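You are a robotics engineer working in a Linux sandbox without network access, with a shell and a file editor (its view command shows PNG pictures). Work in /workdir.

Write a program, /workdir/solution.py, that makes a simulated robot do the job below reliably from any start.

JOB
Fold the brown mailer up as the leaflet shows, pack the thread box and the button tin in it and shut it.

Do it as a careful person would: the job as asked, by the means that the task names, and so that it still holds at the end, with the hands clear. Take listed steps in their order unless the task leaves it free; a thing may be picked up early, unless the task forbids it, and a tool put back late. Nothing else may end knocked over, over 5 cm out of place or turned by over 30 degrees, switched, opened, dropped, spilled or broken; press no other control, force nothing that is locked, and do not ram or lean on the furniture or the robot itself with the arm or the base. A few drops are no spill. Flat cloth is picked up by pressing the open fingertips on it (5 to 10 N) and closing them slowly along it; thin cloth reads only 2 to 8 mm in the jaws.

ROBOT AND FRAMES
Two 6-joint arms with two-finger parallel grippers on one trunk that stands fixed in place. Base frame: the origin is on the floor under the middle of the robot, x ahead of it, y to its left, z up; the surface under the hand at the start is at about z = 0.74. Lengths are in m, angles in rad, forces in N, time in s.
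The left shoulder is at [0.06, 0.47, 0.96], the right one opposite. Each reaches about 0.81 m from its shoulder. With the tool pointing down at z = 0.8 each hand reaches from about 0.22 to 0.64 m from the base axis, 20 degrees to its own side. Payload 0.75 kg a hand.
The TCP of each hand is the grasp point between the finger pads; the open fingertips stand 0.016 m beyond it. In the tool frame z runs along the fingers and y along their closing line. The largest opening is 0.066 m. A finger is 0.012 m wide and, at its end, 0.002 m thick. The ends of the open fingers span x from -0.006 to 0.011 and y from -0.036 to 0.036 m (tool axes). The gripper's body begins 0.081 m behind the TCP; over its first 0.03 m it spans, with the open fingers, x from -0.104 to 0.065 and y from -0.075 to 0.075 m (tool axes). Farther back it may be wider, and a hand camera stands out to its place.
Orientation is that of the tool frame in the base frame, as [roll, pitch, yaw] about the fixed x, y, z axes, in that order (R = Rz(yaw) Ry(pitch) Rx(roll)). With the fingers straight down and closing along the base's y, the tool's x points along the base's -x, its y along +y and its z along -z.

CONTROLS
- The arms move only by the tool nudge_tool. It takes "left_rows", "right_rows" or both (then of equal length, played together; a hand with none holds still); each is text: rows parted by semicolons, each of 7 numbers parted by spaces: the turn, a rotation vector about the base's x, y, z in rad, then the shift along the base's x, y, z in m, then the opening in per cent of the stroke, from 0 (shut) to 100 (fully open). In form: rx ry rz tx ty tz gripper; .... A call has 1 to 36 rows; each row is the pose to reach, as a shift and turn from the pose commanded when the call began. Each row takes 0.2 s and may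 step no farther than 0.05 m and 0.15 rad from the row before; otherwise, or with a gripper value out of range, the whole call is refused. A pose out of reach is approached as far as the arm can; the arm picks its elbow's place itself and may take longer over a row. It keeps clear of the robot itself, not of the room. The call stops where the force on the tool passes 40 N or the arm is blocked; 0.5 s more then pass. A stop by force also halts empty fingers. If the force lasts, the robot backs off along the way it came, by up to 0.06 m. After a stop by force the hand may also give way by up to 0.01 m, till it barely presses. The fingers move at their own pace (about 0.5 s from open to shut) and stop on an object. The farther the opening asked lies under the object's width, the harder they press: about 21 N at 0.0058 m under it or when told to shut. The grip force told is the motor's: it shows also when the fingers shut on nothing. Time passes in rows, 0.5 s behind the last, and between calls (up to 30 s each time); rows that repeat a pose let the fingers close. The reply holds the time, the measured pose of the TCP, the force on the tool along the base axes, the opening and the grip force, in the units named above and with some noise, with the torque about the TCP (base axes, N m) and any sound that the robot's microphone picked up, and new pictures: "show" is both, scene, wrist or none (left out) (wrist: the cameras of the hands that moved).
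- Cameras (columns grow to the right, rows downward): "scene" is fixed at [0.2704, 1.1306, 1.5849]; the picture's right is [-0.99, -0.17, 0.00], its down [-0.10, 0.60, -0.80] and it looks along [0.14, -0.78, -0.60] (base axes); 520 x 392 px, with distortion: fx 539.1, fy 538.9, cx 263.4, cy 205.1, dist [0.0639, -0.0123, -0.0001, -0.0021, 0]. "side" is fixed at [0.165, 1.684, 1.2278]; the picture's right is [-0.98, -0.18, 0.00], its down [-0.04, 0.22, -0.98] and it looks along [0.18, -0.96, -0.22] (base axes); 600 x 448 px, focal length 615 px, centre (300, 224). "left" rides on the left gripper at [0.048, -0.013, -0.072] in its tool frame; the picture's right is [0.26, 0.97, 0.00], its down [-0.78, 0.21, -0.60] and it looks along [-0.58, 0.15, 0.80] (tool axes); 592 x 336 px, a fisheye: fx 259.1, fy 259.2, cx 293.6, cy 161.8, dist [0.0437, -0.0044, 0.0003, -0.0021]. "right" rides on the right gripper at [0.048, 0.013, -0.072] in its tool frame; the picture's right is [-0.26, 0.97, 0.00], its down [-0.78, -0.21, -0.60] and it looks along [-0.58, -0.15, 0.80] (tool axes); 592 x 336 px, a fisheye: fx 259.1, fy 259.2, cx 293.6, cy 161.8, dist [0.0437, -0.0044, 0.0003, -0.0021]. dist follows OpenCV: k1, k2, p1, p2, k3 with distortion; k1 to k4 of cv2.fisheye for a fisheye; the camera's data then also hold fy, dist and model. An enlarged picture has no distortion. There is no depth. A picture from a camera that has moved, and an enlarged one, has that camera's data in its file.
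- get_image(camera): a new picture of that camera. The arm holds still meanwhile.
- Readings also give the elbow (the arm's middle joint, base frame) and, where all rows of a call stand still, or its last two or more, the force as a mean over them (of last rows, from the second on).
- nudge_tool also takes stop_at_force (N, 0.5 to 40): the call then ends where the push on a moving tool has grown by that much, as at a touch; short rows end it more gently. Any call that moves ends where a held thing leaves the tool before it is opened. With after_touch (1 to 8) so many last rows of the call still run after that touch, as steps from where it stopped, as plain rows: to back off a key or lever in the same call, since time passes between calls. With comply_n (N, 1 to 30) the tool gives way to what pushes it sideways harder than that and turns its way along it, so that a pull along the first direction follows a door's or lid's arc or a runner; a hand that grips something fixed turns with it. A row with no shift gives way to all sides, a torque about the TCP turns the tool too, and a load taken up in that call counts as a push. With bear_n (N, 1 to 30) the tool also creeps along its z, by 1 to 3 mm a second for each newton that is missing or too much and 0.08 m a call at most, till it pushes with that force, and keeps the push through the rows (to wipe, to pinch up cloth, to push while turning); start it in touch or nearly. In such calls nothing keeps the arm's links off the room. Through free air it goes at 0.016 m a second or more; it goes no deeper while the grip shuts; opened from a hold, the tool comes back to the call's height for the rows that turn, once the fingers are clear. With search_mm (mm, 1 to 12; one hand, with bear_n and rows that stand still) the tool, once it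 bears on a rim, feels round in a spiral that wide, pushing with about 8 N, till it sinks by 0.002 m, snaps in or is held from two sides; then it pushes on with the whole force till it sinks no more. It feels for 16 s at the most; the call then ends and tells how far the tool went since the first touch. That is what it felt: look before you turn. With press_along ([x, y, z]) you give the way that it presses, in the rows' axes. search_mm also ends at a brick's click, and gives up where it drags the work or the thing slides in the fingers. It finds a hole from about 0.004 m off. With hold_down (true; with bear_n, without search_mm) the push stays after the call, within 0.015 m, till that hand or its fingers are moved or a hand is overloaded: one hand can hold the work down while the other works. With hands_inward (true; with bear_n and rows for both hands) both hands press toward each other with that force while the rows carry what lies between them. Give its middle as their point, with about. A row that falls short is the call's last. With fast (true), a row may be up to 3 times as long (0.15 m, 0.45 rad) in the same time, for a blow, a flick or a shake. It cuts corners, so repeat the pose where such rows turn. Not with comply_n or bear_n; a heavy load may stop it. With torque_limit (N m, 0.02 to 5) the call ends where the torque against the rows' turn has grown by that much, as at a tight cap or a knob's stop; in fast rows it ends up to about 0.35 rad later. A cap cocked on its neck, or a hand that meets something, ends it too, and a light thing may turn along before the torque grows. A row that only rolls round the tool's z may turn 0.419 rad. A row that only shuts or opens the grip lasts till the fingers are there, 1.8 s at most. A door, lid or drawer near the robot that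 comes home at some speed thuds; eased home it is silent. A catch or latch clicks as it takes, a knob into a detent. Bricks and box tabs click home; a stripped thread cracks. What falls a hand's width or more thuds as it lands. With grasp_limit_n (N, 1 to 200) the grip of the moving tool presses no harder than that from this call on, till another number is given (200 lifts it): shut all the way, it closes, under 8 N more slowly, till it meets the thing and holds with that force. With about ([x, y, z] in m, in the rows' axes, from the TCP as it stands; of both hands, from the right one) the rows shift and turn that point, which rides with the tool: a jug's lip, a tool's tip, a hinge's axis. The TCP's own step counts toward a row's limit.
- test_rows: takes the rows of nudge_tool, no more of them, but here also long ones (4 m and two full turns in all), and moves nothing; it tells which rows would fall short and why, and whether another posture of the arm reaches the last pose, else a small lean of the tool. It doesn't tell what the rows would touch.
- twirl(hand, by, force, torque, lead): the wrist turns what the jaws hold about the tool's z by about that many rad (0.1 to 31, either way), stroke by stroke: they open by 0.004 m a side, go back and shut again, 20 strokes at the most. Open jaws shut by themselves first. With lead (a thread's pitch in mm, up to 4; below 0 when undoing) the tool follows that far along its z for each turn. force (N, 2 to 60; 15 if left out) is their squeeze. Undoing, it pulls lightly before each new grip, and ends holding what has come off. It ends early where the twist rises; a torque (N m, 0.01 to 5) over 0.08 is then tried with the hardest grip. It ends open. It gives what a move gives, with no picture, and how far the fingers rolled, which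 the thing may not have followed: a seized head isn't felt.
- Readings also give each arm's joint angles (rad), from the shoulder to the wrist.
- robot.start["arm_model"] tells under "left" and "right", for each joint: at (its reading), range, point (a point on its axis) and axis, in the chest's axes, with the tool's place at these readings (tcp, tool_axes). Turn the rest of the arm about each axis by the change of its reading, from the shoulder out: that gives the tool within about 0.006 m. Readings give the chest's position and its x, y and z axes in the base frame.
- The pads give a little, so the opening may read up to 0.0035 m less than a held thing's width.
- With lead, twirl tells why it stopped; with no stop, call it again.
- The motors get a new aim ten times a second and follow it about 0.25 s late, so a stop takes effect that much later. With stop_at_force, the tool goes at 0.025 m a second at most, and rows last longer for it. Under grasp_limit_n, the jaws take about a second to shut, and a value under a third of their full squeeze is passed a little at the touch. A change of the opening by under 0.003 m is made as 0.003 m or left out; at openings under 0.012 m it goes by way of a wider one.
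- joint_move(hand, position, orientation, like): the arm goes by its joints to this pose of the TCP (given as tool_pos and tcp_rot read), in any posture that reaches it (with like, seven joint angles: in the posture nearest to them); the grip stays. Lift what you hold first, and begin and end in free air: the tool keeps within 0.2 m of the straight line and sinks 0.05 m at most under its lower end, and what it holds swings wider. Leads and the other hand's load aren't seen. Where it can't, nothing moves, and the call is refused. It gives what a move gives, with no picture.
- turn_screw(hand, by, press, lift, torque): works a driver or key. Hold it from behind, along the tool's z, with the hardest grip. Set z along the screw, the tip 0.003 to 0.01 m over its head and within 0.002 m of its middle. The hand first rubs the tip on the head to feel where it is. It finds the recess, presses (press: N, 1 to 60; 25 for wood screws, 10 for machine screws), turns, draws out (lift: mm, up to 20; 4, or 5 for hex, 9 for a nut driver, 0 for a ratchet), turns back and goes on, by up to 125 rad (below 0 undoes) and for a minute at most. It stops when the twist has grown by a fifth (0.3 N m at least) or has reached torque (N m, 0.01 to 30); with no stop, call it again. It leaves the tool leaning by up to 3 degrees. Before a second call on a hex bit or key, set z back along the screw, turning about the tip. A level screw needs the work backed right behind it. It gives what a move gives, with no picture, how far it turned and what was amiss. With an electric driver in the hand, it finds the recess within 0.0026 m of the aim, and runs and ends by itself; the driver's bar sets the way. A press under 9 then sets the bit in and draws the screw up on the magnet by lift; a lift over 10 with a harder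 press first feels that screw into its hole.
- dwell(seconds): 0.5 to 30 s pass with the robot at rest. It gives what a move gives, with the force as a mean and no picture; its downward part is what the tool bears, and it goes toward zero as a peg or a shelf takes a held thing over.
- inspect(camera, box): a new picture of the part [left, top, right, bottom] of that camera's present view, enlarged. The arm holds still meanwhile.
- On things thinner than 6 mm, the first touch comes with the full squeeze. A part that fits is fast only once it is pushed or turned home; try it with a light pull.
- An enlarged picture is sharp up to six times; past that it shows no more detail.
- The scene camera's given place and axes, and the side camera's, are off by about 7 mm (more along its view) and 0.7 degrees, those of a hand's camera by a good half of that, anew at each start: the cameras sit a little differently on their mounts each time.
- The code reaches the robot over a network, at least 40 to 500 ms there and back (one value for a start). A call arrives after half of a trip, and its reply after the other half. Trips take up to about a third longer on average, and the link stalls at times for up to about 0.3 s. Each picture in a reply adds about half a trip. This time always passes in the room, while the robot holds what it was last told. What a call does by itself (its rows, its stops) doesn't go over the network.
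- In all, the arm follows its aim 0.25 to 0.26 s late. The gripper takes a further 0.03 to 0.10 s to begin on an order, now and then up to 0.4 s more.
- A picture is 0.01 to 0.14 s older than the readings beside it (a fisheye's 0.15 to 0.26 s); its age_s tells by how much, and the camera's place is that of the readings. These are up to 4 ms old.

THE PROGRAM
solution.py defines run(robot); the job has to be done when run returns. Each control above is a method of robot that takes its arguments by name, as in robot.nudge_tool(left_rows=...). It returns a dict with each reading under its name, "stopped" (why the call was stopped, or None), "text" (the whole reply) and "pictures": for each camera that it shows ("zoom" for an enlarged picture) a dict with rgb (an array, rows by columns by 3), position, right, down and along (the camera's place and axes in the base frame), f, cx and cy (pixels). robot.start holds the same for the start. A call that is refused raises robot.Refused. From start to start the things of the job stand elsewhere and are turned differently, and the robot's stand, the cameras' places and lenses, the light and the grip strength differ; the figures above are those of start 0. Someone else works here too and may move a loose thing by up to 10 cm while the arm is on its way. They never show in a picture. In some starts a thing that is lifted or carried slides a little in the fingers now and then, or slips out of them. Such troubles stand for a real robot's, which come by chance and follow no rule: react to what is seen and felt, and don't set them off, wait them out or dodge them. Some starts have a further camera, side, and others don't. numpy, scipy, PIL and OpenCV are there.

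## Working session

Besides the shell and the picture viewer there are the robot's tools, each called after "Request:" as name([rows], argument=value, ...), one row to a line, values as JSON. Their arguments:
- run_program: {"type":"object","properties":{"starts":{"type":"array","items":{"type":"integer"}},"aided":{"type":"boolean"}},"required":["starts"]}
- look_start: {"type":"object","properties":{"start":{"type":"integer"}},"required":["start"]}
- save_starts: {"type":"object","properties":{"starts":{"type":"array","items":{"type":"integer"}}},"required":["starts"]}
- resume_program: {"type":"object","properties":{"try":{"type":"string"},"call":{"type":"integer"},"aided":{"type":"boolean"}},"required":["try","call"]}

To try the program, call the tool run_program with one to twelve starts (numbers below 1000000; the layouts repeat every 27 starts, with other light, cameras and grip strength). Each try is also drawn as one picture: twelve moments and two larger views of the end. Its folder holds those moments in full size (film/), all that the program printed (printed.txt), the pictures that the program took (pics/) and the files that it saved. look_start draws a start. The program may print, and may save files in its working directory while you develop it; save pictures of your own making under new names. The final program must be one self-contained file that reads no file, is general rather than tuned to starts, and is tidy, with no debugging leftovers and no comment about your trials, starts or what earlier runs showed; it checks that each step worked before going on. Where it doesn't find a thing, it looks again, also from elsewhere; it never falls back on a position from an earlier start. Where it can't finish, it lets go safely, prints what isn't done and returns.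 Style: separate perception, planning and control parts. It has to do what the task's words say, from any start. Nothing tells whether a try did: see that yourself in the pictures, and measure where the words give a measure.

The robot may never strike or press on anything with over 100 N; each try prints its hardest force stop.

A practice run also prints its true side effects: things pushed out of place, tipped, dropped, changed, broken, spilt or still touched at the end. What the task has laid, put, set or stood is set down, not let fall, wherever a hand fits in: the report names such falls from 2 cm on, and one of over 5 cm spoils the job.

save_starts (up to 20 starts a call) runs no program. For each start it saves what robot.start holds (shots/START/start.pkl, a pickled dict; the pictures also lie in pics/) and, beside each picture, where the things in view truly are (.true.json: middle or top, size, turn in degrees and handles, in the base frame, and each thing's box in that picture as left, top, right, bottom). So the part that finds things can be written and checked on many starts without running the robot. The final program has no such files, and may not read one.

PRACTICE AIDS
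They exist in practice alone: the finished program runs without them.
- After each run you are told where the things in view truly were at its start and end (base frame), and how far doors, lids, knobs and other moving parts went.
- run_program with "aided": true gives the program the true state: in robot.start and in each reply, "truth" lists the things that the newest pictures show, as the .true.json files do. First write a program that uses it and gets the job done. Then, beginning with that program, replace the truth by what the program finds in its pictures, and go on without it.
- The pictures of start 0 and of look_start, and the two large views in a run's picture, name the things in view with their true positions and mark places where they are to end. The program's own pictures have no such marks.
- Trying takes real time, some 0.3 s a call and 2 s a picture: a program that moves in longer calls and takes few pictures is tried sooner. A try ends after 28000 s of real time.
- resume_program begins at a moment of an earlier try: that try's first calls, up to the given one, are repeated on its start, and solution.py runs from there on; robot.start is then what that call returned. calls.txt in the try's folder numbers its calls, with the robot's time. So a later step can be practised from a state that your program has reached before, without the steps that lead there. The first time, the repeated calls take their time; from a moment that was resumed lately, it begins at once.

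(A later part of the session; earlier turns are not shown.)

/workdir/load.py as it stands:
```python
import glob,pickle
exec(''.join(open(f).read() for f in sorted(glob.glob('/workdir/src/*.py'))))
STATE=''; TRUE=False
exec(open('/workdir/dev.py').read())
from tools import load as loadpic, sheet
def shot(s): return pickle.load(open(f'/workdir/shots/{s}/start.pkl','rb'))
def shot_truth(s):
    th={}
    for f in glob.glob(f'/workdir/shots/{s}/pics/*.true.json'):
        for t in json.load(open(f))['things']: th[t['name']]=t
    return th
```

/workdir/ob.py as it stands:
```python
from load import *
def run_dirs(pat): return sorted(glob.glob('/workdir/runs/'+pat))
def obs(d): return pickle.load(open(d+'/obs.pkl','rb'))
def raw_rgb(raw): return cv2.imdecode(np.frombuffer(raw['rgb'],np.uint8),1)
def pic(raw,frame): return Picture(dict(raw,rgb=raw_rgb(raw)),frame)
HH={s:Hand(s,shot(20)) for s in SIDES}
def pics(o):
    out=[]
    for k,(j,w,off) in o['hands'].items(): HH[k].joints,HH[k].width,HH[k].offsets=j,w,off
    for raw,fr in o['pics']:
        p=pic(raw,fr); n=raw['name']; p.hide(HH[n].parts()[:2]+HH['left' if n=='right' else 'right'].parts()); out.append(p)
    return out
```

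```bash
cd /workdir && cat src/a_geometry.py src/b_models.py; cat dev.py
```

```text
"""Fold a roll-end mailer, pack the thread box and the button tin in it and shut it."""
from collections import namedtuple
from contextlib import suppress
from functools import partial

import cv2
import numpy as np
from scipy.ndimage import map_coordinates
from scipy.optimize import least_squares
from scipy.spatial import cKDTree
from scipy.spatial.transform import Rotation

# ---------------------------------------------------------------- geometry

MM = 0.001
TABLE_Z = 0.74
SIDES = {"left": 1, "right": -1}
UP = np.array([0.0, 0.0, 1.0])


class Failure(Exception):
    """A step of the job could not be done."""


class Stopped(Failure):
    """A move ended before its last row."""


def unit(v):
    v = np.asarray(v, float)
    return v / np.linalg.norm(v, axis=-1, keepdims=True)


def rot(vector):
    """Rotation matrix of a rotation vector."""
    x, y, z = vector
    angle = np.sqrt(x * x + y * y + z * z)
    if angle < 1e-12:
        return np.eye(3)
    k = np.array([[0, -z, y], [z, 0, -x], [-y, x, 0]]) / angle
    return np.eye(3) + np.sin(angle) * k + (1 - np.cos(angle)) * (k @ k)


def rotvec(matrix):
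    return Rotation.from_matrix(matrix).as_rotvec()


def pose(rotation=np.eye(3), position=(0, 0, 0)):
    out = np.eye(4)
    out[:3, :3], out[:3, 3] = rotation, position
    return out


def twist(x):
    """Pose from a rotation vector followed by a shift."""
    return pose(rot(x[:3]), x[3:6])


def inverse(frame):
    return pose(frame[:3, :3].T, -frame[:3, :3].T @ frame[:3, 3])


def apply(frame, points):
    return np.asarray(points) @ frame[:3, :3].T + frame[:3, 3]


def turn_about(point, vector):
    rotation = rot(vector)
    return pose(rotation, point - rotation @ point)


def shifted(frame, shift):
    return pose(frame[:3, :3], frame[:3, 3] + shift)


def between(a, b, part):
    turn = rotvec(b[:3, :3] @ a[:3, :3].T)
    return pose(rot(turn * part) @ a[:3, :3], a[:3, 3] + (b[:3, 3] - a[:3, 3]) * part)


def flat_pose(x, y, yaw, z):
    return pose(rot(UP * yaw), (x, y, z))


def wrap(angle):
    return (angle + np.pi) % (2 * np.pi) - np.pi


DOWN = np.diag([-1.0, 1.0, -1.0])


def attitude(lean=(0, 0), spin=0):
    """Tool rotation, in degrees: fingers down with the camera toward -x, spun about the
    vertical, then leaned so that the wrist goes toward the vector `lean`."""
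    return rot(np.cross(UP, np.radians([*lean, 0]))) @ rot(UP * np.radians(spin)) @ DOWN

# ---------------------------------------------------------------- models

CARD = 3 * MM
OPENING = 0.066
FULL_GRIP = 200  # the grasp limit that is none
TIP = np.array([2.5, 0, 17]) * MM  # middle between the fingertips, in the tool frame


class Panel:
    """A stiff panel of the blank. The mailer's frame has its origin in the middle of the
    floor panel, x toward the lid and y to the left; a positive angle folds a panel up."""

    def __init__(self, parent, pivot, outward, outline, creases):
        self.parent = parent
        self.pivot = np.append(pivot, 0) * MM
        self.outward = np.append(outward, 0).astype(float)
        self.axis = np.cross(self.outward, UP)
        self.outline = np.c_[outline, np.zeros(len(outline))] * MM
        self.creases = creases  # indices of the outline's sides that are no cut edges


def mailer_panels():
    def both(half):
        return half + [(x, -y) for x, y in half[::-1]]

    def across(half):
        return half + [(-x, y) for x, y in half[::-1]]

    panels = {
        "floor": Panel(None, (0, 0), (0, 0), both([(-51.5, 88.2), (51.5, 88.2)]), {0, 1, 2, 3}),
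        "front": Panel("floor", (-51.5, 0), (-1, 0),
                       both([(-101, 3), (-104, 8), (-110.5, 10), (-110.5, 85.5), (-51.5, 85.5)]), {3, 4, 5}),
        "back": Panel("floor", (51.5, 0), (1, 0), both([(51.5, 85.5), (110.4, 85.5)]), {0, 1, 2, 3}),
        "lid": Panel("back", (110.4, 0), (1, 0), both([(110.4, 77.5), (210.2, 77.5)]), {0, 1, 2, 3}),
        "tuck": Panel("lid", (210.2, 0), (1, 0),
                      both([(210.2, 72.7), (241, 72.6), (249.5, 70.9), (256.4, 66), (261.2, 59), (262.9, 51)]), {11}),
    }
    ear = [(55, 84.8), (55, 128.5), (58.5, 132), (93, 132), (107, 108), (108.5, 84.8)]
    wing = [(113.5, 76.8), (113.8, 83), (119.6, 97.3), (135, 112.8), (155, 126.6), (186, 126.6), (203.7, 76.8)]
    for side, s in SIDES.items():
        def add(name, parent, y, outline, creases):
            panels[f"{side} {name}"] = Panel(parent, (0, s * y), (0, s), [(a, s * b) for a, b in outline], creases)

        add("outer", "floor", 88.2, across([(53, 88.2), (53, 147.2)]), {1, 3})
        add("top", f"{side} outer", 147.2, across([(49, 147.2), (49, 154.2)]), {1, 3})
        add("inner", f"{side} top", 154.2, across([(49, 154.2), (46, 211.3), (10, 211.3), (10, 214.3)]), {2, 3, 4, 7})
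        add("front ear", "front", 84.8, [(-a, b) for a, b in ear], {5})
        add("back ear", "back", 84.8, ear, {5})
        add("wing", "lid", 76.8, wing, {6})
    return panels


PANELS = mailer_panels()
CREASES = list(PANELS)[1:]  # each is named for the panel that it turns
FLAPS = [name for name in CREASES if name.endswith(("ear", "wing", "tuck"))]


def panel_frames(angles):
    """Where each panel's part of the flat blank has gone, for crease angles in degrees."""
    frames = {}
    for name, panel in PANELS.items():
        if panel.parent is None:
            frames[name] = np.eye(4)
        else:
            turn = turn_about(panel.pivot, panel.axis * np.radians(angles.get(name, 0.0)))
            frames[name] = frames[panel.parent] @ turn
    return frames


def rim_samples(panel, spacing=4 * MM):
    """Points along a panel's outline, their outward normals, and whether they lie on a cut edge."""
    ring, points, normals, cut = panel.outline, [], [], []
    sense = np.sign(np.cross(ring, np.roll(ring, -1, 0))[:, 2].sum())
    for i, (a, b) in enumerate(zip(ring, np.roll(ring, -1, 0))):
        count = max(1, int(np.linalg.norm(b - a) / spacing))
        points += [a + (b - a) * (k + 0.5) / count for k in range(count)]
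        normals += [sense * np.cross(unit(b - a), UP)] * count
        cut += [i not in panel.creases and count > 1] * count
    return np.array(points), np.array(normals), np.array(cut)


RIM, RIM_NORMALS, RIM_CUT = (np.concatenate(parts) for parts in zip(*map(rim_samples, PANELS.values())))
RIM_PANEL = np.repeat(np.arange(len(PANELS)), [len(rim_samples(panel)[0]) for panel in PANELS.values()])


def inside_outline(outline, points):
    x, y = points[..., 0, None], points[..., 1, None]
    (x0, y0), (x1, y1) = outline[:, :2].T, np.roll(outline, -1, 0)[:, :2].T
    crosses = ((y0 > y) != (y1 > y)) & (x < x0 + (y - y0) * (x1 - x0) / (y1 - y0 + 1e-15))
    return crosses.sum(-1) % 2 == 1


def panel_distance(name, frame, points):
    """Distance of points from a panel whose part of the flat blank has gone to `frame`."""
    local, ring = apply(inverse(frame), points), PANELS[name].outline[:, :2]
    sides, offsets = np.roll(ring, -1, 0) - ring, local[:, None, :2] - ring
    along = np.clip((offsets * sides).sum(-1) / (sides ** 2).sum(-1), 0, 1)
    aside = np.linalg.norm(offsets - along[..., None] * sides, axis=-1).min(1) * ~inside_outline(ring, local)
    return np.hypot(aside, local[:, 2]) - CARD / 2


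def blank_border():
    """Samples of the flat blank's outer border, on its upper face."""
    free = RIM_CUT & ~np.any([inside_outline(p.outline, RIM + 5 * MM * RIM_NORMALS) for p in PANELS.values()], axis=0)
    return RIM[free] + UP * CARD / 2, RIM_NORMALS[free]


def finger_border():
    """Points and tangents of the open fingers' ends, as the hand's own camera sees them."""
    near, far, outer = np.array([[7.5, 33.3, 17.2], [-2.4, 33.3, 17.2], [7.5, 35.5, 17.2]]) * MM
    up_outer, up_far = np.array([0.208, 0.41, -1]), np.array([-0.348, 0.093, -1])
    rise, part = np.arange(3, 36, 2)[:, None] * MM, np.linspace(0.2, 0.8, 6)[:, None]
    points = np.vstack([outer + rise * up_outer, near + part * (far - near), far + rise * up_far])
    tangents = unit(np.vstack([0 * rise - up_outer, 0 * part + far - near, 0 * rise + up_far]))
    mirror = np.array([1, -1, 1])
    return np.vstack([points, points * mirror]), np.vstack([tangents, -tangents * mirror])


def frustum(low, high):
    """A lattice through a solid between two rectangles, each (height behind the fingertips,
    least x, most x, least y, most y) in mm, in the axes of the tool."""
    def spread(a, b):
        return np.linspace(a, b, int(abs(b - a) / 18) + 2)

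    points = []
    for height in spread(low[0], high[0]):
        _, x0, x1, y0, y1 = np.add(low, np.subtract(high, low) * (height - low[0]) / (high[0] - low[0]))
        points += [(x, y, -height) for x in spread(x0, x1) for y in spread(y0, y1)]
    return np.array(points) * MM


FINGER = np.vstack([frustum((0, -5, 5, 0, 2.5), (62, -28, 18, 6, 27)), frustum((70, -26, 16, 6, 27), (80, -23, 14, 6, 27))])
PALM = [frustum((86, -30, 25, -76, 76), (116, -30, 25, -76, 76)), frustum((130, -37, 28, -26, 26), (225, -37, 28, -28, 28)),
        frustum((113, -112, -64, -22, 22), (158, -102, -32, -22, 22)), frustum((80, 38, 64, -25, 25), (105, 25, 60, -25, 25))]


def hand_parts(tip, width):
    """Points of a hand's convex parts; the two fingers come first."""
    finger = FINGER + [0, width / 2, 0]
    return [apply(tip, part) for part in (finger, finger * [1, -1, 1], *PALM)]


def hand_points(tip, width):
    return np.vstack(hand_parts(tip, width))


def platform_distance(points):
    """Distance of points from the robot's own platform, which overhangs the table."""
    return np.hypot(np.maximum(points[:, 0] - 0.175, 0), np.maximum(points[:, 2] - 0.835, 0)).min()


class Mailer:
    """What is known of the mailer: its place and its creases' angles."""

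    def __init__(self, frame, angles=None):
        self.frame, self.angles = frame, dict(angles or dict.fromkeys(CREASES, 0.0))

    def varied(self, change):
        """The mailer shifted along its x and y in mm, then turned and with each crease folded on in degrees."""
        frame = self.frame @ flat_pose(change[0] * MM, change[1] * MM, np.radians(change[2]), 0)
        return Mailer(frame, {name: self.angles[name] + more for name, more in zip(CREASES, change[3:])})

    def points(self, flat, panels):
        """Where points of the flat blank are now; `panels` numbers the panel of each."""
        frames = (self.frame @ np.array(list(panel_frames(self.angles).values())))[panels]
        return (frames[:, :3, :3] @ flat[..., None])[..., 0] + frames[:, :3, 3]

    def tool(self, point, lean=(0, 0), spin=0, finger=0.0):
        """A tool pose from a point in mm and an attitude in the mailer's frame; the point
        is that of the spot `finger` mm along the closing line from between the fingertips."""
        return self.frame @ pose(attitude(lean, spin), np.asarray(point, float) * MM) @ pose(position=(0, -finger * MM, 0))

    def moved_with(self, name, before, after):
        """A mailer whose frame has moved as a panel does between two sets of angles."""
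        return Mailer(self.frame @ panel_frames(after)[name] @ inverse(panel_frames(before)[name]))

    def covers(self, points, eye):
        """Which of the points lie behind a panel, as seen from `eye`."""
        covered = np.zeros(len(points), bool)
        for name, frame in panel_frames(self.angles).items():
            start, ends = (apply(inverse(self.frame @ frame), p) for p in (eye, points))
            part = start[2] / (start[2] - ends[:, 2] + 1e-12)
            before = (part > 0) & (part < 1 - 4 * MM / np.linalg.norm(ends - start, axis=1))
            covered |= before & inside_outline(PANELS[name].outline, start + part[:, None] * (ends - start))
        return covered

    def distance(self, points):
        frames = panel_frames(self.angles)
        return np.min([panel_distance(name, self.frame @ frames[name], points) for name in PANELS], axis=0)


class Good:
    """A thing to pack. Its frame is in the middle of its underside, with x along its length."""

    def __init__(self, name, size, colour, round_):
        self.name, self.size, self.colour, self.round = name, np.array(size) * MM, colour, round_
        self.frame = None
        turns = np.radians(np.arange(0, 360, 15))
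        ring = np.c_[np.cos(turns), np.sin(turns)]
        if not round_:
            ring /= np.abs(ring).max(1, keepdims=True)
        self.rims = np.array([(x / 2, y / 2, z) for x, y in ring for z in (0, 1)]) * self.size

    def fills(self, width):
        return abs(width - self.size[1]) < 5 * MM


class Kinematics:
    """One arm's six joints. Poses are those of the TCP as the motors read it."""

    JOINTS = [0, 1, 3, 4, 5, 6]

    def __init__(self, start, side):
        model = start["arm_model"][side]
        axes, origin = np.array(start["chest axes"]), np.array(start["chest position"])
        self.home = np.array(model["at"])[self.JOINTS]
        self.limits = np.array(model["range"])[self.JOINTS]
        self.points = np.array(model["point"])[self.JOINTS] @ axes + origin
        self.axes = unit(np.array(model["axis"])[self.JOINTS] @ axes)
        rotation = Rotation.from_matrix((np.array(model["tool_axes"]) @ axes).T).as_matrix()
        self.tool = pose(rotation, np.array(model["tcp"]) @ axes + origin)
        self.upright, self.points, self.axes = self.chain(np.zeros(6))
        self.tool, self.home = self.upright, np.zeros(6)
        self.shoulder, elbow, wrist = self.points[[1, 2, 4]]
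        self.upper, self.fore = np.linalg.norm(elbow - self.shoulder), np.linalg.norm(wrist - elbow)
        self.crook = np.arctan2(*(elbow - self.shoulder)[[0, 2]])
        self.wrist = apply(inverse(self.upright), wrist)

    def chain(self, joints):
        frame, points, axes = np.eye(4), [], []
        for point, axis, angle in zip(self.points, self.axes, joints - self.home):
            points.append(apply(frame, point))
            axes.append(frame[:3, :3] @ axis)
            frame = frame @ turn_about(point, axis * angle)
        return frame @ self.tool, np.array(points), np.array(axes)

    def forward(self, joints):
        return self.chain(joints)[0]

    def jacobian(self, joints):
        tool, points, axes = self.chain(joints)
        return np.vstack([np.cross(axes, tool[:3, 3] - points).T, axes.T])

    def solve(self, tool):
        """Joint angles for a pose, elbow up and wrist bent down; None if it is too far."""
        reach = apply(tool, self.wrist) - self.shoulder
        span = np.linalg.norm(reach)
        if not 0.1 < span < self.upper + self.fore - 2 * MM:
            return None
        azimuth, dip = np.arctan2(reach[1], reach[0]), np.arccos(reach[2] / span)
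        upper = dip - np.arccos((self.upper ** 2 + span ** 2 - self.fore ** 2) / (2 * self.upper * span))
        fore = dip + np.arccos((self.fore ** 2 + span ** 2 - self.upper ** 2) / (2 * self.fore * span))
        rest = (rot(UP * azimuth) @ rot([0, fore, 0])).T @ tool[:3, :3] @ self.upright[:3, :3].T
        roll, bend = np.arctan2(rest[1, 2], rest[0, 2]), np.arccos(np.clip(rest[2, 2], -1, 1))
        spin = np.arctan2(rest[2, 1], -rest[2, 0])
        sense = np.sign(self.axes[:, 2])
        return np.array([sense[0] * azimuth, upper - self.crook, fore - upper + self.crook,
                         sense[3] * roll, bend, sense[5] * spin])

    def margin(self, joints):
        """How far a posture is from the joints' ends and from a straight wrist or elbow."""
        if joints is None:
            return -1.0
        ends = min((joints - self.limits[:, 0]).min(), (self.limits[:, 1] - joints).min())
        return min(ends, joints[4] - 0.08, joints[2] - self.crook - 0.15)



# ---- development harness
import pickle, zlib, base64, json, traceback
np.set_printoptions(precision=1, suppress=True, linewidth=200)
class Spy:
    def __init__(s, robot, calls=0): s._r=robot; s.start=robot.start; s.Refused=robot.Refused; s.calls=calls; s.log=[]; s.obs=[]; s.truth={}; s.arms=None; s.t=0; s._t(robot.start)
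    def _t(s,r):
        s.t=r.get('t',s.t)
        for t in r.get('truth',[]): s.truth[t['name'].replace('brown mailer ','')]=dict(t,call=s.calls)
    def __getattr__(s,n):
        f=getattr(s._r,n)
        def g(**kw):
            r=f(**kw); s.calls+=1; s._t(r)
            e=dict(call=s.calls,fn=n,kw={k:v for k,v in kw.items() if not k.endswith('rows')},moved=[k[:-5] for k in kw if k.endswith('rows')],r={k:v for k,v in r.items() if k!='pictures'},
                   where=[(x.name,x.lineno) for x in traceback.extract_stack()[-8:-1]])
            if s.arms:
                e['hands']={k:dict(aim=h.aim.copy(),cmd=h.command.copy(),heading=h.heading.copy(),trim=h.trim.copy(),offsets=h.offsets.copy(),mount=h.mount.copy(),joints=h.joints.copy(),grip=h.grip) for k,h in s.arms.hands.items()}
                e['frame']=s.job.mailer.frame
            s.log.append(e)
            if r.get('heard'): say('  [%d] heard %s'%(s.calls,r['heard']))
            if r.get('stopped'): say('  [%d] %s'%(s.calls,'(left tool)' if 'left the tool' in r['stopped'] else r['stopped'][11:70]))
            return r
        return g
LOG=[]
def say(*a): LOG.append(' '.join(map(str,a)))
def checkpoint(job,name):
    A=job.arms; sp=A.robot; r=A.reply; A.robot=A.reply=None
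    class P(pickle.Pickler):
        def reducer_override(s,o):
            if isinstance(o,type) and o.__name__ in CLASSES: return str,('@'+o.__name__,)
            if type(o).__name__ in CLASSES and not isinstance(o,type): return dict,(),None,None,iter([('@',type(o).__name__)]+list(o.__dict__.items()))
            return NotImplemented
    with open(f'ck_{name}.pkl','wb') as f: P(f).dump((sp.calls,job))
    A.robot,A.reply=sp,r
CLASSES=('Job','Arms','Hand','Kinematics','Mailer','Good','Skills')
def loadobj(o,seen=None):
    seen={} if seen is None else seen
    if isinstance(o,(dict,list)) and id(o) in seen: return seen[id(o)]
    if isinstance(o,dict) and '@' in o:
        x=seen[id(o)]=object.__new__(globals()[o['@']]); x.__dict__.update({k:loadobj(v,seen) for k,v in o.items() if k!='@'}); return x
    if isinstance(o,dict): x=seen[id(o)]={}; x.update({k:loadobj(v,seen) for k,v in o.items()}); return x
    if isinstance(o,list): return [loadobj(v,seen) for v in o]
    return o
def begin(robot):
    if STATE:
        calls,o=pickle.loads(zlib.decompress(base64.b64decode(STATE))); job=loadobj(o); sp=Spy(robot,calls); job.arms.robot=sp
    else:
        sp=Spy(robot); job=Job(sp); job.cams={c:{k:v for k,v in d.items() if k!='rgb'} for c,d in robot.start['pictures'].items() if c in('scene','side')}; job.at=0
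    sp.arms=job.arms; sp.job=job; return job
def sh(k): return ''.join(w[0] for w in k.split()).upper() if ' ' in k else k
TN={n:n+' wall' for n in('front','back','left outer','right outer','left inner','right inner')}
TN.update({'left top':'left wall top','right top':'right wall top','left wing':'left lid wing','right wing':'right lid wing','tuck':'tuck flap'})
def fing(job,hand,tag=''):
    Mi=inverse(job.mailer.frame); w=hand.width/2+.0003
    f=lambda T:' '.join('(%.0f %.0f %.0f)'%tuple(p) for p in apply(Mi@T,[[0,w,0],[0,-w,0]] if w>.002 else [[0,0,0]])*1000)
    say(' ',hand.side[0],tag,f(hand.tip),'miss (%.0f %.0f %.0f)'%tuple(Mi[:3,:3]@(hand.tip-hand.goal)[:3,3]*1000),'w%.1f'%(hand.width*1000),'F(%.0f %.0f %.0f)'%tuple(Mi[:3,:3]@hand.force))
def zoom(job,c,half=.24,at=(0,0,.05)):
    p=Picture(dict(job.cams[c],rgb=np.zeros((4,4,3)))); P=apply(job.mailer.frame,at); px=p.project(P); r=p.focal[0]*half/np.linalg.norm(P-p.frame[:3,3])
    W,H=(520,392) if c=='scene' else (600,448)
    b=[int(max(0,px[0]-r)),int(max(0,px[1]-r*.75)),int(min(W,px[0]+r)),int(min(H,px[1]+r*.75))]
    return job.arms.robot.inspect(camera=c,box=b)['pictures']['zoom']
def fresh(job,c0): return {k:t for k,t in job.arms.robot.truth.items() if t['call']>c0}
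def angles_of(T): return {n:T[TN.get(n,n)]['now'] for n in PANELS if TN.get(n,n) in T}
def line(T,only=None):
    m=T.get('brown mailer')
    return ('(%.0f %.0f %.0f y%.0f t%.0f) '%(*np.array(m['centre'])*1000,m['yaw']+90,m['tilt']) if m else '(?) ')+' '.join('%s=%.0f'%(sh(n),a) for n,a in angles_of(T).items() if (only is None and abs(a)>2) or (only and only(n,a)))
def snap(job,cams=('side','scene'),half=.17,at=(0,0,.05),tag=''):
    c0=job.arms.robot.calls
    for c in cams:
        if c in job.cams: zoom(job,c,half,at)
    say('  S[%d]'%job.arms.robot.calls,tag,line(fresh(job,c0)))
def jpeg(a): return cv2.imencode('.png',np.asarray(a,np.uint8))[1].tobytes()
look0=Arms.look
def look(self,hand):
    name=hand.side
    raw={}; P=Picture.__init__
    def init(s,data,frame=None): raw.update(data); P(s,data,frame)
    Picture.__init__=init
    try: p=look0(self,hand)
    finally: Picture.__init__=P
    p.raw=dict(raw,rgb=jpeg(raw['rgb']),name=name); return p
Arms.look=look
def record(job,pictures,kind,changed,T):
    sp=job.arms.robot
    sp.obs.append(dict(call=sp.calls,kind=kind,changed=changed,step=job.at,frame=job.mailer.frame.copy(),angles=dict(job.mailer.angles),truth=T,holder=job.holder and job.holder.side,
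        pics=[(p.raw,p.frame) for p in pictures],hands={k:(h.joints.copy(),h.width,h.offsets) for k,h in job.arms.hands.items()}))
def since(job,n):
    sp=job.arms.robot; return fresh(job,[e['call'] for e in sp.log if e['fn']=='get_image'][-n]-1)
measure0,sees0,recover0,track0,locate0=Job.measure,Job.sees,Job.recover,track,locate
LAST={}
def track(*a): LAST['t']=track0(*a); return LAST['t']
def locate(p,*a): LAST['p']=p; LAST['l']=locate0(p,*a); return LAST['l']
def measure(job,pictures,changed,enough):
    sp=job.arms.robot; T=since(job,len(pictures)); record(job,pictures,'mailer',changed,T); old=dict(job.mailer.angles)
    ok=measure0(job,pictures,changed,enough); m,q=LAST['t']; t=T.get('brown mailer'); A=angles_of(T); yaw=np.degrees(rotvec(m.frame[:3,:3])[2]); few=len(changed)<9
    say(' O[%d] q%.2f (%.0f %.0f y%.0f)'%(sp.calls,q,*m.frame[:2,3]*1000,yaw),'d(%.0f %.0f %.0f)'%(*(m.frame[:2,3]-t['centre'][:2])*1000,yaw-t['yaw']-90) if t else '','t%.0f'%t['tilt'] if t and t['tilt']>2 else '',
        ' '.join('%s=%.0f/%s'%(sh(n),a,'%.0f'%A[n] if n in A else '?') for n,a in m.angles.items() if (few and n in changed) or abs(a-old[n])>4 or abs(a-A.get(n,a))>5))
    return ok
def sees(job,good,share):
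    ok=sees0(job,good,share); T=since(job,1); record(job,[LAST['p']],'good',good.name,T); t=T.get(good.name); f,q=LAST['l']
    say(' G[%d]'%job.arms.robot.calls,good.name,'q%.2f'%q,'' if good.frame is None else 'uv(%.0f %.0f)'%tuple(job.place_in_mailer(good)[:2]),
        '' if t is None else 'z%.0f t%.0f'%(t['centre'][2]*1000,t['tilt']),'' if t is None or f is None else 'd(%.0f %.0f %.0f)'%(*(f[:2,3]-t['centre'][:2])*1000,0 if good.round else (np.degrees(rotvec(f[:3,:3])[2])-t['yaw']+90)%180-90))
    return ok
def trouble(e): return '%s %s'%(str(e)[:90],' '.join('%s:%d'%(f.name,f.lineno) for f in traceback.extract_tb(e.__traceback__)[1:] if f.name not in('play','move','follow','line')))
def recover(job):
    import sys; say(' RECOVER[%d]'%job.arms.robot.calls,trouble(sys.exc_info()[1]))
    if STRICT: raise RuntimeError('strict')
    recover0(job)
STRICT=False
Job.measure,Job.sees,Job.recover=measure,sees,recover
def go(job,last=99):
    if job.places is None: job.survey(); job.observe()
    for k,s in enumerate(job.steps()):
        if job.at<=k<=last:
            job.at=k; checkpoint(job,'%02d'%k); say('#%d [%d] t%.0f %s'%(k,job.arms.robot.calls,job.arms.robot.t,s[0])); job.carry_out(s); job.at=k+1
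def run(robot):
    job=begin(robot); out='DONE'
    try: experiment(job)
    except Exception as e: out='FAILURE %s %s'%(type(e).__name__,trouble(e)); say(out)
    checkpoint(job,'end'); pickle.dump(job.arms.robot.log,open('log.pkl','wb')); pickle.dump(job.arms.robot.obs,open('obs.pkl','wb'))
    open('say.txt','w').write('\n'.join(LOG)+'\n'); print('step',job.at,out[:200])
```

```bash
cd /workdir && ls runs | tail -12 && cat sy.py && python sy.py 064_start28 | cut -c1-170
```

```text
062_start8
063_start1
063_start20
063_start8
064_start12
064_start28
064_start3
064_start34
064_start35
064_start50
065_start50
066_start50
import sys,re,glob
a=sys.argv+[0,99]
if len(sys.argv)==3: a=sys.argv+[99]
for d in sorted(glob.glob('runs/'+a[1])):
    print('==',d[5:]); k=0
    for l in open(d+'/say.txt'):
        if l[0]=='#': k=int(l[1:].split()[0])
        l=re.sub(r' [LR][TI]=9\d/(8\d|9\d)','',l); l=re.sub(r' [LR][FB]E=(7[5-9]|8\d|9\d)/(8\d|9\d)','',l)
        if int(a[2])<=k<=int(a[3]) and '(left tool)' not in l: print(l.rstrip()[:170])
== 064_start28
 O[35] q1.00 (313 190 y4) d(0 1 0)
#0 [35] t63 prise the front wall up
 O[51] q0.99 (357 212 y2) d(1 1 0)
 O[57] q1.00 (355 211 y2) d(-0 0 -1)
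 O[78] q0.99 (360 210 y1) d(1 1 -0)  front=19/17
#1 [78] t133 fold the front wall
 O[88] q1.00 (363 209 y0) d(1 1 0)  front=87/86
#2 [88] t161 lift the back wall
 O[94] q0.98 (362 208 y-0) d(1 1 -0)
 O[103] q0.98 (352 215 y1) d(-2 1 -0)
 O[123] q0.84 (354 206 y-1) d(-2 2 0)  back=46/45 LW=10/10
#3 [123] t220 fold the back wall
 O[129] q0.93 (356 205 y-0) d(1 1 1)
 O[135] q0.94 (354 204 y-0) d(1 2 -0)
 O[144] q0.96 (340 202 y5) d(0 0 -0)  back=89/89 lid=-0/1 RBE=-10/-16
#4 [144] t266 fold the left back ear in
 O[154] q0.75 (322 201 y16) d(5 1 2)  front=75/82 back=89/88 LBE=0/? RBE=-5/-16
 O[160] q0.95 (317 200 y14) d(0 1 -0)  front=83/? RBE=-4/-16
 O[168] q0.98 (357 215 y1) d(1 2 0)  RBE=-15/-16
 O[175] q0.98 (356 215 y1) d(-0 1 -0)
 O[182] q0.97 (354 212 y1) d(-0 0 0)
 O[195] q0.88 (356 210 y0) d(1 0 -1)  back=79/78 LBE=88/?
#5 [195] t364 fold the left front ear in
 O[205] q0.83 (372 208 y-6) d(0 2 -0)  front=87/86 LFE=0/?
 O[211] q0.96 (372 207 y-6) d(-0 1 -0)
 O[220] q0.95 (356 214 y0) d(-1 2 0)
 O[227] q0.97 (357 213 y0) d(0 1 0)
 O[233] q0.96 (355 212 y0) d(-0 1 -1)
 O[242] q0.94 (358 212 y-1) d(1 2 -1)  front=75/74 LFE=82/?
#6 [242] t456 fold the right back ear in
 O[248] q0.99 (356 209 y-1) d(0 1 0)
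 O[258] q0.99 (350 219 y-0) d(-2 2 1)
 O[268] q0.90 (351 218 y0) d(-1 -1 0)  back=79/79
#7 [268] t496 fold the right front ear in
 O[278] q0.87 (352 220 y-0) d(-0 1 -0)  front=90/89
#8 [278] t522 raise the right side
 O[290] q0.99 (355 219 y0) d(-1 1 0)  RO=50/?
#9 [290] t542 roll the right side in
 O[296] q0.92 (352 93 y-0) d(-1 0 1)
 O[303] q0.97 (353 94 y-1) d(-0 1 0)  back=90/89 RFE=74/87
  [313] heard click
 O[326] q0.96 (354 98 y-2) d(-1 2 0)  back=92/91 RFE=80/?
#10 [326] t615 raise the left side
 O[333] q0.93 (357 91 y-0) d(1 1 -0)
 O[344] q0.87 (352 91 y1) d(0 2 -0)
 O[356] q0.75 (354 81 y-1) d(-1 -3 0) t3 LO=42/? LW=11/14 RO=84/90
#11 [356] t663 roll the left side in
  [365] heard click
 O[370] q0.80 (354 81 y-0) d(-1 -0 1)  back=89/89 LI=90/100 LW=12/80
#12 [370] t695 pack the thread box
 O[377] q0.86 (353 85 y0) d(0 1 0)  LI=90/100 LW=12/80
 G[380] thread box q0.92 uv(14 -178) z753 t0 d(-0 1 2)
 G[383] thread box q1.04 uv(13 -178) z753 t0 d(-0 1 0)
 O[392] q0.90 (352 85 y0) d(-1 1 0)  LW=13/80
 O[404] q0.89 (353 84 y0) d(0 0 0)  LI=90/100 LW=29/80
 G[405] thread box q1.02 uv(-3 -25) z752 t0 d(-1 1 0)
#13 [405] t761 make room for the button tin
 O[413] q0.89 (351 79 y3) d(0 1 0)  LI=90/100 LW=25/80
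 G[414] thread box q1.03 uv(5 47) z752 t0 d(-1 1 1)
#14 [414] t784 pack the button tin
 G[417] button tin q0.87 uv(-79 -193) z752 t0 d(-2 1 0)
 G[420] button tin q1.00 uv(-77 -194) z752 t0 d(1 1 0)
 O[427] q0.92 (351 79 y4) d(0 1 1)  LI=90/100 LW=26/80
 O[441] q0.90 (349 75 y4) d(-1 1 0)  LI=90/100 LW=24/80
 G[442] button tin q0.60 uv(4 -20) z751 t0 d(-0 5 0)
#15 [442] t840 fold the left wing in
 O[452] q0.94 (355 93 y0) d(0 2 0)  LI=90/100 LW=29/80
 O[459] q0.91 (355 92 y0) d(0 1 0)  LI=90/100 LW=31/80
 O[465] q0.92 (355 92 y-0) d(0 -1 -0)  LW=30/80
 O[480] q0.77 (355 93 y-1) d(1 1 -0)  LI=90/100 LW=91/88
#16 [480] t913 fold the tuck flap in
 O[488] q0.91 (353 92 y0) d(-2 2 0)  LI=90/100
 O[499] q0.67 (354 94 y1) d(0 1 0)  tuck=63/62
 O[501] q0.80 (355 93 y1) d(1 0 0)  tuck=62/62
#17 [501] t955 fold the right wing in
 O[514] q0.97 (352 93 y-0) d(1 1 -0)  RW=85/88
#18 [514] t990 shut the lid
 O[527] q0.95 (348 96 y0) d(-1 1 0)  lid=90/? tuck=85/? LW=89/89 RW=84/89
#19 [527] t1026 press the lid home
```

```bash
cd /workdir && cat trk.py && cat trk1.py && cat raw.py && cat dry.py
```

```text
# trk.py RUNPATTERN [from] [to] : offline tracker check against truth; draws v/a.png for the listed range with -d
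from ob import *
import sys,time
def draw(p,m):
    im=np.clip(p.rgb+p.hidden[...,None]*[40,0,40],0,255).astype(np.uint8); im=cv2.resize(im,None,fx=1.5,fy=1.5,interpolation=cv2.INTER_CUBIC)
    for x,y in p.project(m.points(RIM,RIM_PANEL)): cv2.circle(im,(int(x*1.5+.75),int(y*1.5+.75)),0,(0,0,255),-1)
    f,pa,px,n=outer_edges(p,m); o,fd=find_edges(p,px,n,2); hd=fd&False
    for (x,y),a,b in zip(px,fd,hd): cv2.circle(im,(int(x*1.5+.75),int(y*1.5+.75)),1,(0,200,0) if a else (255,255,0) if b else (255,0,0),-1)
    return im[:,150:760]
def err(m,T):
    t=T.get('brown mailer'); s=''
    if t: s='d(%.1f %.1f %.1f)'%(*(m.frame[:2,3]-t['centre'][:2])*1000,np.degrees(rotvec(m.frame[:3,:3])[2])-t['yaw']-90)
    return s+' '+' '.join('%s=%.0f/%.0f'%(sh(n),m.angles[n],a) for n,a in angles_of(T).items() if abs(a-m.angles[n])>2.5)
if __name__=='__main__':
    a=[x for x in sys.argv if x[0]!='-']+[0,0,0]; ims=[]
    for d in run_dirs(a[1]):
        print(d[-14:])
        for k,o in enumerate(obs(d)):
            if o['kind']!='mailer' or not int(a[2])<=k<=int(a[3] or 999): continue
            P=pics(o); t=time.time(); M=Mailer(o['frame'],{n:o['angles'][n] for n in CREASES})
            m,q=track(P,M,o['changed'])
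            print(k,''.join(x[0]['name'][0] for x in o['pics']),'%.1fs q%.2f'%(time.time()-t,q),[sh(c) for c in o['changed']],err(m,o['truth']))
            if '-d' in sys.argv: ims+=[draw(p,m) for p in P]
    if ims: sheet(ims,'v/a.png',min(3,len(ims)) if len(ims)!=4 else 2)
# trk1.py RUN_startN:k ... : overlays of the tracker's result for single observations
from trk import *
ims=[]
for a in sys.argv[1:]:
    r,k=a.split(':'); o=obs('runs/'+r)[int(k)]; P=pics(o); M=Mailer(o['frame'],{n:o['angles'][n] for n in CREASES}); m,q=track(P,M,o['changed'])
    print(a,o['call'],'q%.2f'%q,err(m,o['truth'])); ims+=[draw(p,m) for p in P]
sheet(ims,'v/a.png',min(3,len(ims)) if len(ims)!=4 else 2)
# raw.py RUN_startN call... : enlarged crops of the pictures of the observations at these calls
from ob import *
import sys
ims=[]; O=obs('runs/'+sys.argv[1])
for o in O:
    if str(o['call']) in sys.argv[2:]:
        for raw,fr in o['pics']: ims.append(cv2.resize(raw_rgb(raw)[:230,130:470],None,fx=2,fy=2,interpolation=cv2.INTER_CUBIC))
sheet(ims,'v/a.png',min(3,len(ims)) if len(ims)!=4 else 2)
# dry.py layouts... [-f] [-v]: kinematic dry run of the whole job with ideal outcomes; prints tight joint margins and close approaches
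from sim import *
import sys, inspect as I
EXPECT={'nudge_back':{'back':83}}
def wrapskill(n):
    f=getattr(Skills,n)
    def g(s,hand,*a):
        r=f(s,hand,*a); A=s.mailer.angles; A.update(EXPECT.get(n,{})); d=hand.side
        if n=='fold_ear': A[a[0]]=70
        if n=='stroke_side' and (d=='left' or '-e' not in sys.argv): s.arms.clicks+=1
        if n=='stroke_side': A['back']=89
        if n=='push_left': JOB.goods[0].frame=s.mailer.frame@pose(position=(0,.044,0))
        return r
    setattr(Skills,n,g)
for n in [*EXPECT,'fold_ear','stroke_side','push_left']: wrapskill(n)
class Fake:
    calls=0; Refused=KeyError; t=0
    def __init__(s,st): s.start=st
    def rep(s):
        r={'stopped':None,'text':''}
        for k,h in JOB.arms.hands.items():
            w=h.grip*OPENING/100
            fs={f.function:f.frame for f in I.stack(0)}
            if w==0 and 'pack' in fs and k=='right': w=fs['pack'].f_locals['good'].size[1]
            if 'prise_front' in fs and k=='left': w=.065
            r[k+'_joint angles']=np.insert(h.aim,2,0); r[k+'_gripper_width']=max(w,.002); r[k+'_ft_force']=[0,0,0]; r[k+'_grip_force']=0
        return r
    def __getattr__(s,n): return lambda **kw: s.rep()
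Arms.look=lambda s,n:None; Arms.look_over_scene=lambda s:None; Job.find=lambda *a:None; Job.measure=lambda *a:True; Job.sees=lambda *a:True
def rec(job): raise
Job.recover=rec
play0=Arms.play; T=[0]; SEEN={}
def play(self,paths,grips=None,**kw):
    st=[f for f in I.stack(0)[1:] if f.function not in('move','set_grip','press','settle','follow','pinch','touch_down','slip_under','g')]
    tr=st[0].function=='travel'; where=[f for f in st if f.function!='travel'][0]; M=JOB.mailer
    for h,p in paths.items():
        o=self.other(h); m=min(h.kinematics.margin(q) for q in p); T[0]+=.2*len(p)+.8
        sub=p[::max(1,len(p)//5)]+p[-1:]; c={}; g=99
        if '-c' in sys.argv:
            g=min(hand_gap((h.side,h.tip_at(q),h.grip*.66),(o.side,o.goal,o.grip*.66)) for q in sub)
            for q in sub:
                for k,d in contacts(h.side,h.tip_at(q),h.grip*.66,M.frame,M.angles,4).items():
                    if k[0][0]!='f' or '-f' in sys.argv or tr: c[k]=min(d,c.get(k,99))
        if m<.1 or g<15 or c: print(' ',JOB.at,where.function,where.lineno,'T' if tr else '',h.side,'margin %.2f gap %.0f'%(m,g),fmt(c))
    play0(self,paths,grips,**kw)
Arms.play=play
for n in [int(a) for a in sys.argv[1:] if a[0]!='-']:
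    t=shot_truth(n); JOB=job=Job(Fake(shot(n))); m=t['brown mailer']; job.mailer.frame=place(*m['centre'][:2],m['yaw']+90); job.places=work_places(m['centre'][0]-.1,.7415); T[0]=0
    for g in job.goods: x=t[g.name]; g.frame=flat_pose(*x['centre'][:2],np.radians(x['yaw']),.744)
    for h in job.arms.hands.values(): h.aim=h.joints=h.joints_for(rest_pose(h)); h.command=h.kinematics.forward(h.aim)
    try:
        job.at=-1; job.observe()
        for job.at,s in enumerate(job.steps()): job.carry_out(s)
        print(n,'done %.0f s'%T[0])
    except Failure as e:
        import traceback; print(n,'FAILURE step',job.at,e,[(f.name,f.lineno) for f in traceback.extract_tb(e.__traceback__)][2:])
```

```bash
cd /workdir && cat ob.py && python trk1.py 064_start12:25 064_start12:27 064_start35:33 && for r in 063_start20 064_start3 064_start34 064_start35 064_start12 064_start50; do python sy.py $r 10 11 | cut -c1-120; done
```

```text
from load import *
def run_dirs(pat): return sorted(glob.glob('/workdir/runs/'+pat))
def obs(d): return pickle.load(open(d+'/obs.pkl','rb'))
def raw_rgb(raw): return cv2.imdecode(np.frombuffer(raw['rgb'],np.uint8),1)
def pic(raw,frame): return Picture(dict(raw,rgb=raw_rgb(raw)),frame)
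HH={s:Hand(s,shot(20)) for s in SIDES}
def pics(o):
    out=[]
    for k,(j,w,off) in o['hands'].items(): HH[k].joints,HH[k].width,HH[k].offsets=j,w,off
    for raw,fr in o['pics']:
        p=pic(raw,fr); n=raw['name']; p.hide(HH[n].parts()[:2]+HH['left' if n=='right' else 'right'].parts()); out.append(p)
    return out
064_start12:25 348 q0.72 d(-4.2 1.1 0.5) RT=-5/1 RI=7/0
064_start12:27 360 q0.74 d(1.9 -1.0 -0.0) RT=-5/1 RI=7/0
064_start35:33 315 q0.76 d(-11.2 -0.5 -1.5) front=48/90 back=85/88 lid=6/-0 tuck=-3/0 LFE=28/87 RT=92/84 RI=90/95 RFE=83/89 RBE=66/89 RW=-8/-1
== 063_start20
#10 [280] t624 raise the left side
 O[287] q0.98 (352 94 y0) d(-0 -3 0)
 O[296] q1.00 (355 95 y1) d(-0 -2 -0)
 O[310] q0.93 (364 80 y-3) d(-0 -5 0)  LO=47/?
#11 [310] t676 roll the left side in
  [319] heard click
 O[324] q1.00 (362 82 y-2) d(-1 -2 -0)  back=90/89
== 064_start3
#10 [273] t540 raise the left side
 O[280] q0.98 (354 98 y1) d(4 8 1)
 O[288] q0.96 (353 93 y0) d(3 7 0)
 O[303] q0.88 (353 90 y-0) d(-0 4 -0)  LO=48/?
#11 [303] t585 roll the left side in
  [312] heard click
 O[317] q0.94 (355 88 y-0) d(2 6 1)  back=88/89
== 064_start34
#10 [385] t791 raise the left side
 O[392] q0.96 (351 94 y-5) d(-1 -2 0)
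 O[400] q0.93 (355 93 y-1) d(-4 -1 -0) t3
 O[413] q0.76 (358 82 y-2) d(-5 -5 -0) t4 LO=41/?
#11 [413] t843 roll the left side in
  [422] heard click
 O[427] q0.88 (360 82 y-3) d(-4 -2 0)  back=90/89
== 064_start35
#10 [280] t554 raise the left side
 O[287] q0.98 (373 88 y0) d(-5 3 0)
 O[297] q0.97 (372 81 y0) d(-6 1 -1)
 O[311] q0.92 (380 65 y-4) d(-7 -1 -0)  LO=46/?
#11 [311] t599 roll the left side in
 O[315] q0.77 (357 97 y4) d(-11 -0 -1)  front=48/90 back=85/88 lid=5/-0 LO=52/? LT=-14/? LFE=28/87 RBE=65/89 RW=-8/-1
 O[322] q0.73 (361 99 y4) d(-7 2 -1)  LO=52/46 LT=-13/1 RBE=64/89 RW=-2/-1
 RECOVER[326] the fingers shut on nothing prepare:1725 hold:1691 hold_front:1217 pinch:1207
 O[333] q0.56 (384 104 y11) d(-6 2 -1)  LO=45/45 LT=-12/1 LI=15/1 LFE=90/? RFE=120/90 RBE=60/?
 O[337] q0.61 (384 104 y11) d(-6 2 -1)  front=-0/91 LO=45/45 LT=-1/1 LFE=120/87 RT=101/84 RI=86/95 RFE=117/90
 O[341] q0.56 (384 104 y11) d(-6 2 -1)  front=-42/91 LO=45/45 LT=-5/1 LI=8/1 LFE=-24/87 RT=101/84 RI=86/95 RFE=108/90
 O[355] q0.29 (355 91 y3) d(90 -60 64) t91 front=64/91 back=123/91 lid=90/12 LO=95/44 LT=0/1 LI=12/1 LFE=4/87 LW=65/7 RO
 O[359] q0.25 (355 91 y4) d(90 -60 65) t91 front=-27/91 back=115/91 lid=53/12 tuck=-7/1 LO=76/44 LT=29/1 LI=12/1 LFE=-12
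 O[363] q0.21 (354 91 y4) d(89 -60 65) t91 front=-35/91 back=133/91 lid=43/12 LO=76/44 LT=21/1 LI=21/1 LFE=-12/87 LW=74/
 RECOVER[363] the mailer is not to be made out prepare:1721 bring:1711 observe:1653
 O[367] q0.37 (359 93 y1) d(94 -58 62) t91 front=46/91 back=109/91 lid=48/12 LO=115/44 LT=-21/1 LI=-8/1 LFE=-23/87 LW=-1
 O[371] q0.25 (355 90 y4) d(90 -61 65) t91 front=-25/91 back=118/91 lid=66/12 tuck=-13/1 LO=76/44 LT=31/1 LI=9/1 LFE=-8/
 O[375] q0.21 (354 90 y4) d(89 -61 65) t91 front=-38/91 back=134/91 lid=41/12 tuck=12/1 LO=75/44 LT=31/1 LI=9/1 LFE=-12/
FAILURE Failure the mailer is not to be made out experiment:2044 go:2037 carry_out:1892 recover:2030 recover:1736 observ
== 064_start12
== 064_start50
```

View /workdir/v/a.png

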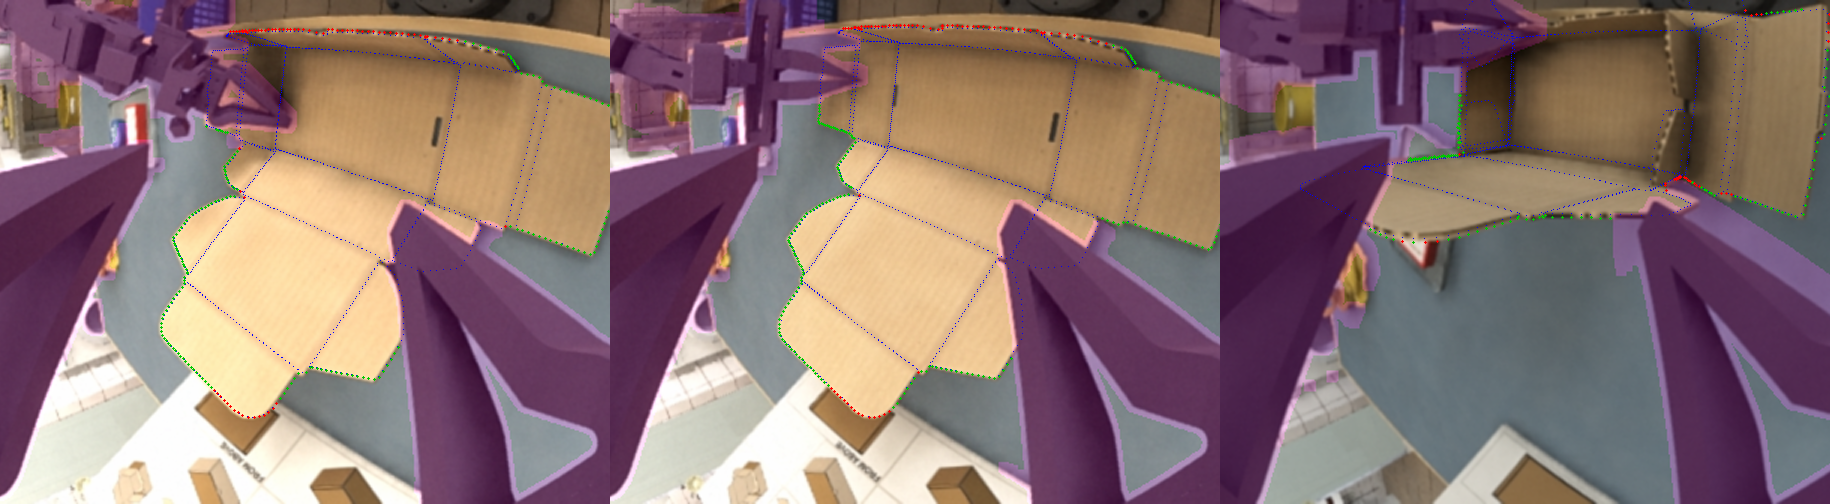

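```bash
cd /workdir && python - <<'E'
from ob import *
for r in ('063_start20','064_start3','064_start28'):
    O=obs('runs/'+r); print(r,[(k,o['call'],''.join(p[0]['name'][0] for p in o['pics'])) for k,o in enumerate(O) if o['step']>=18])
E
python sy.py 064_start3 18 | cut -c1-140; python trk1.py 063_start20:50 064_start28:$(python -c "
from ob import *
print(len(obs('runs/064_start28'))-1)")
```

```text
063_start20 [(50, 464, 'lr'), (51, 475, 'r'), (52, 482, 'lr'), (53, 494, 'lr'), (54, 508, 'r'), (55, 510, 'rr'), (56, 512, 'rrr')]
064_start3 [(54, 466, 'lr'), (55, 475, 'lr'), (56, 484, 'lr'), (57, 493, 'lr'), (58, 502, 'lr')]
064_start28 [(56, 527, 'lr')]
== 064_start3
#18 [450] t876 shut the lid
 O[466] q0.96 (337 85 y3) d(4 7 0)  lid=82/? tuck=87/? LW=68/89 RW=82/89
#19 [466] t915 press the lid home
 O[475] q0.97 (336 86 y3) d(3 7 0)  lid=84/? LW=68/89 RW=82/89
 O[484] q0.96 (335 87 y3) d(3 8 1)  lid=82/? LW=68/89 RW=82/89
 O[493] q0.96 (335 87 y3) d(3 8 1)  lid=84/? LW=68/89 RW=82/89
 O[502] q0.95 (336 87 y3) d(4 7 1)  lid=82/? LW=68/89 RW=82/89
FAILURE Failure it did not hold experiment:2044 go:2037 carry_out:1894
063_start20:50 464 q0.91 d(-1.2 -3.6 -0.7) LT=91/83 LI=90/96 LFE=83/89 LBE=93/90 LW=84/89 RT=91/82 RI=90/97 RFE=83/89 RW=86/89
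064_start28:56 527 q0.95 d(-0.7 1.0 0.1) LT=91/83 LI=90/96 LFE=83/89 LBE=95/90 RT=92/89 RFE=83/89 RBE=84/90 RW=84/89
```

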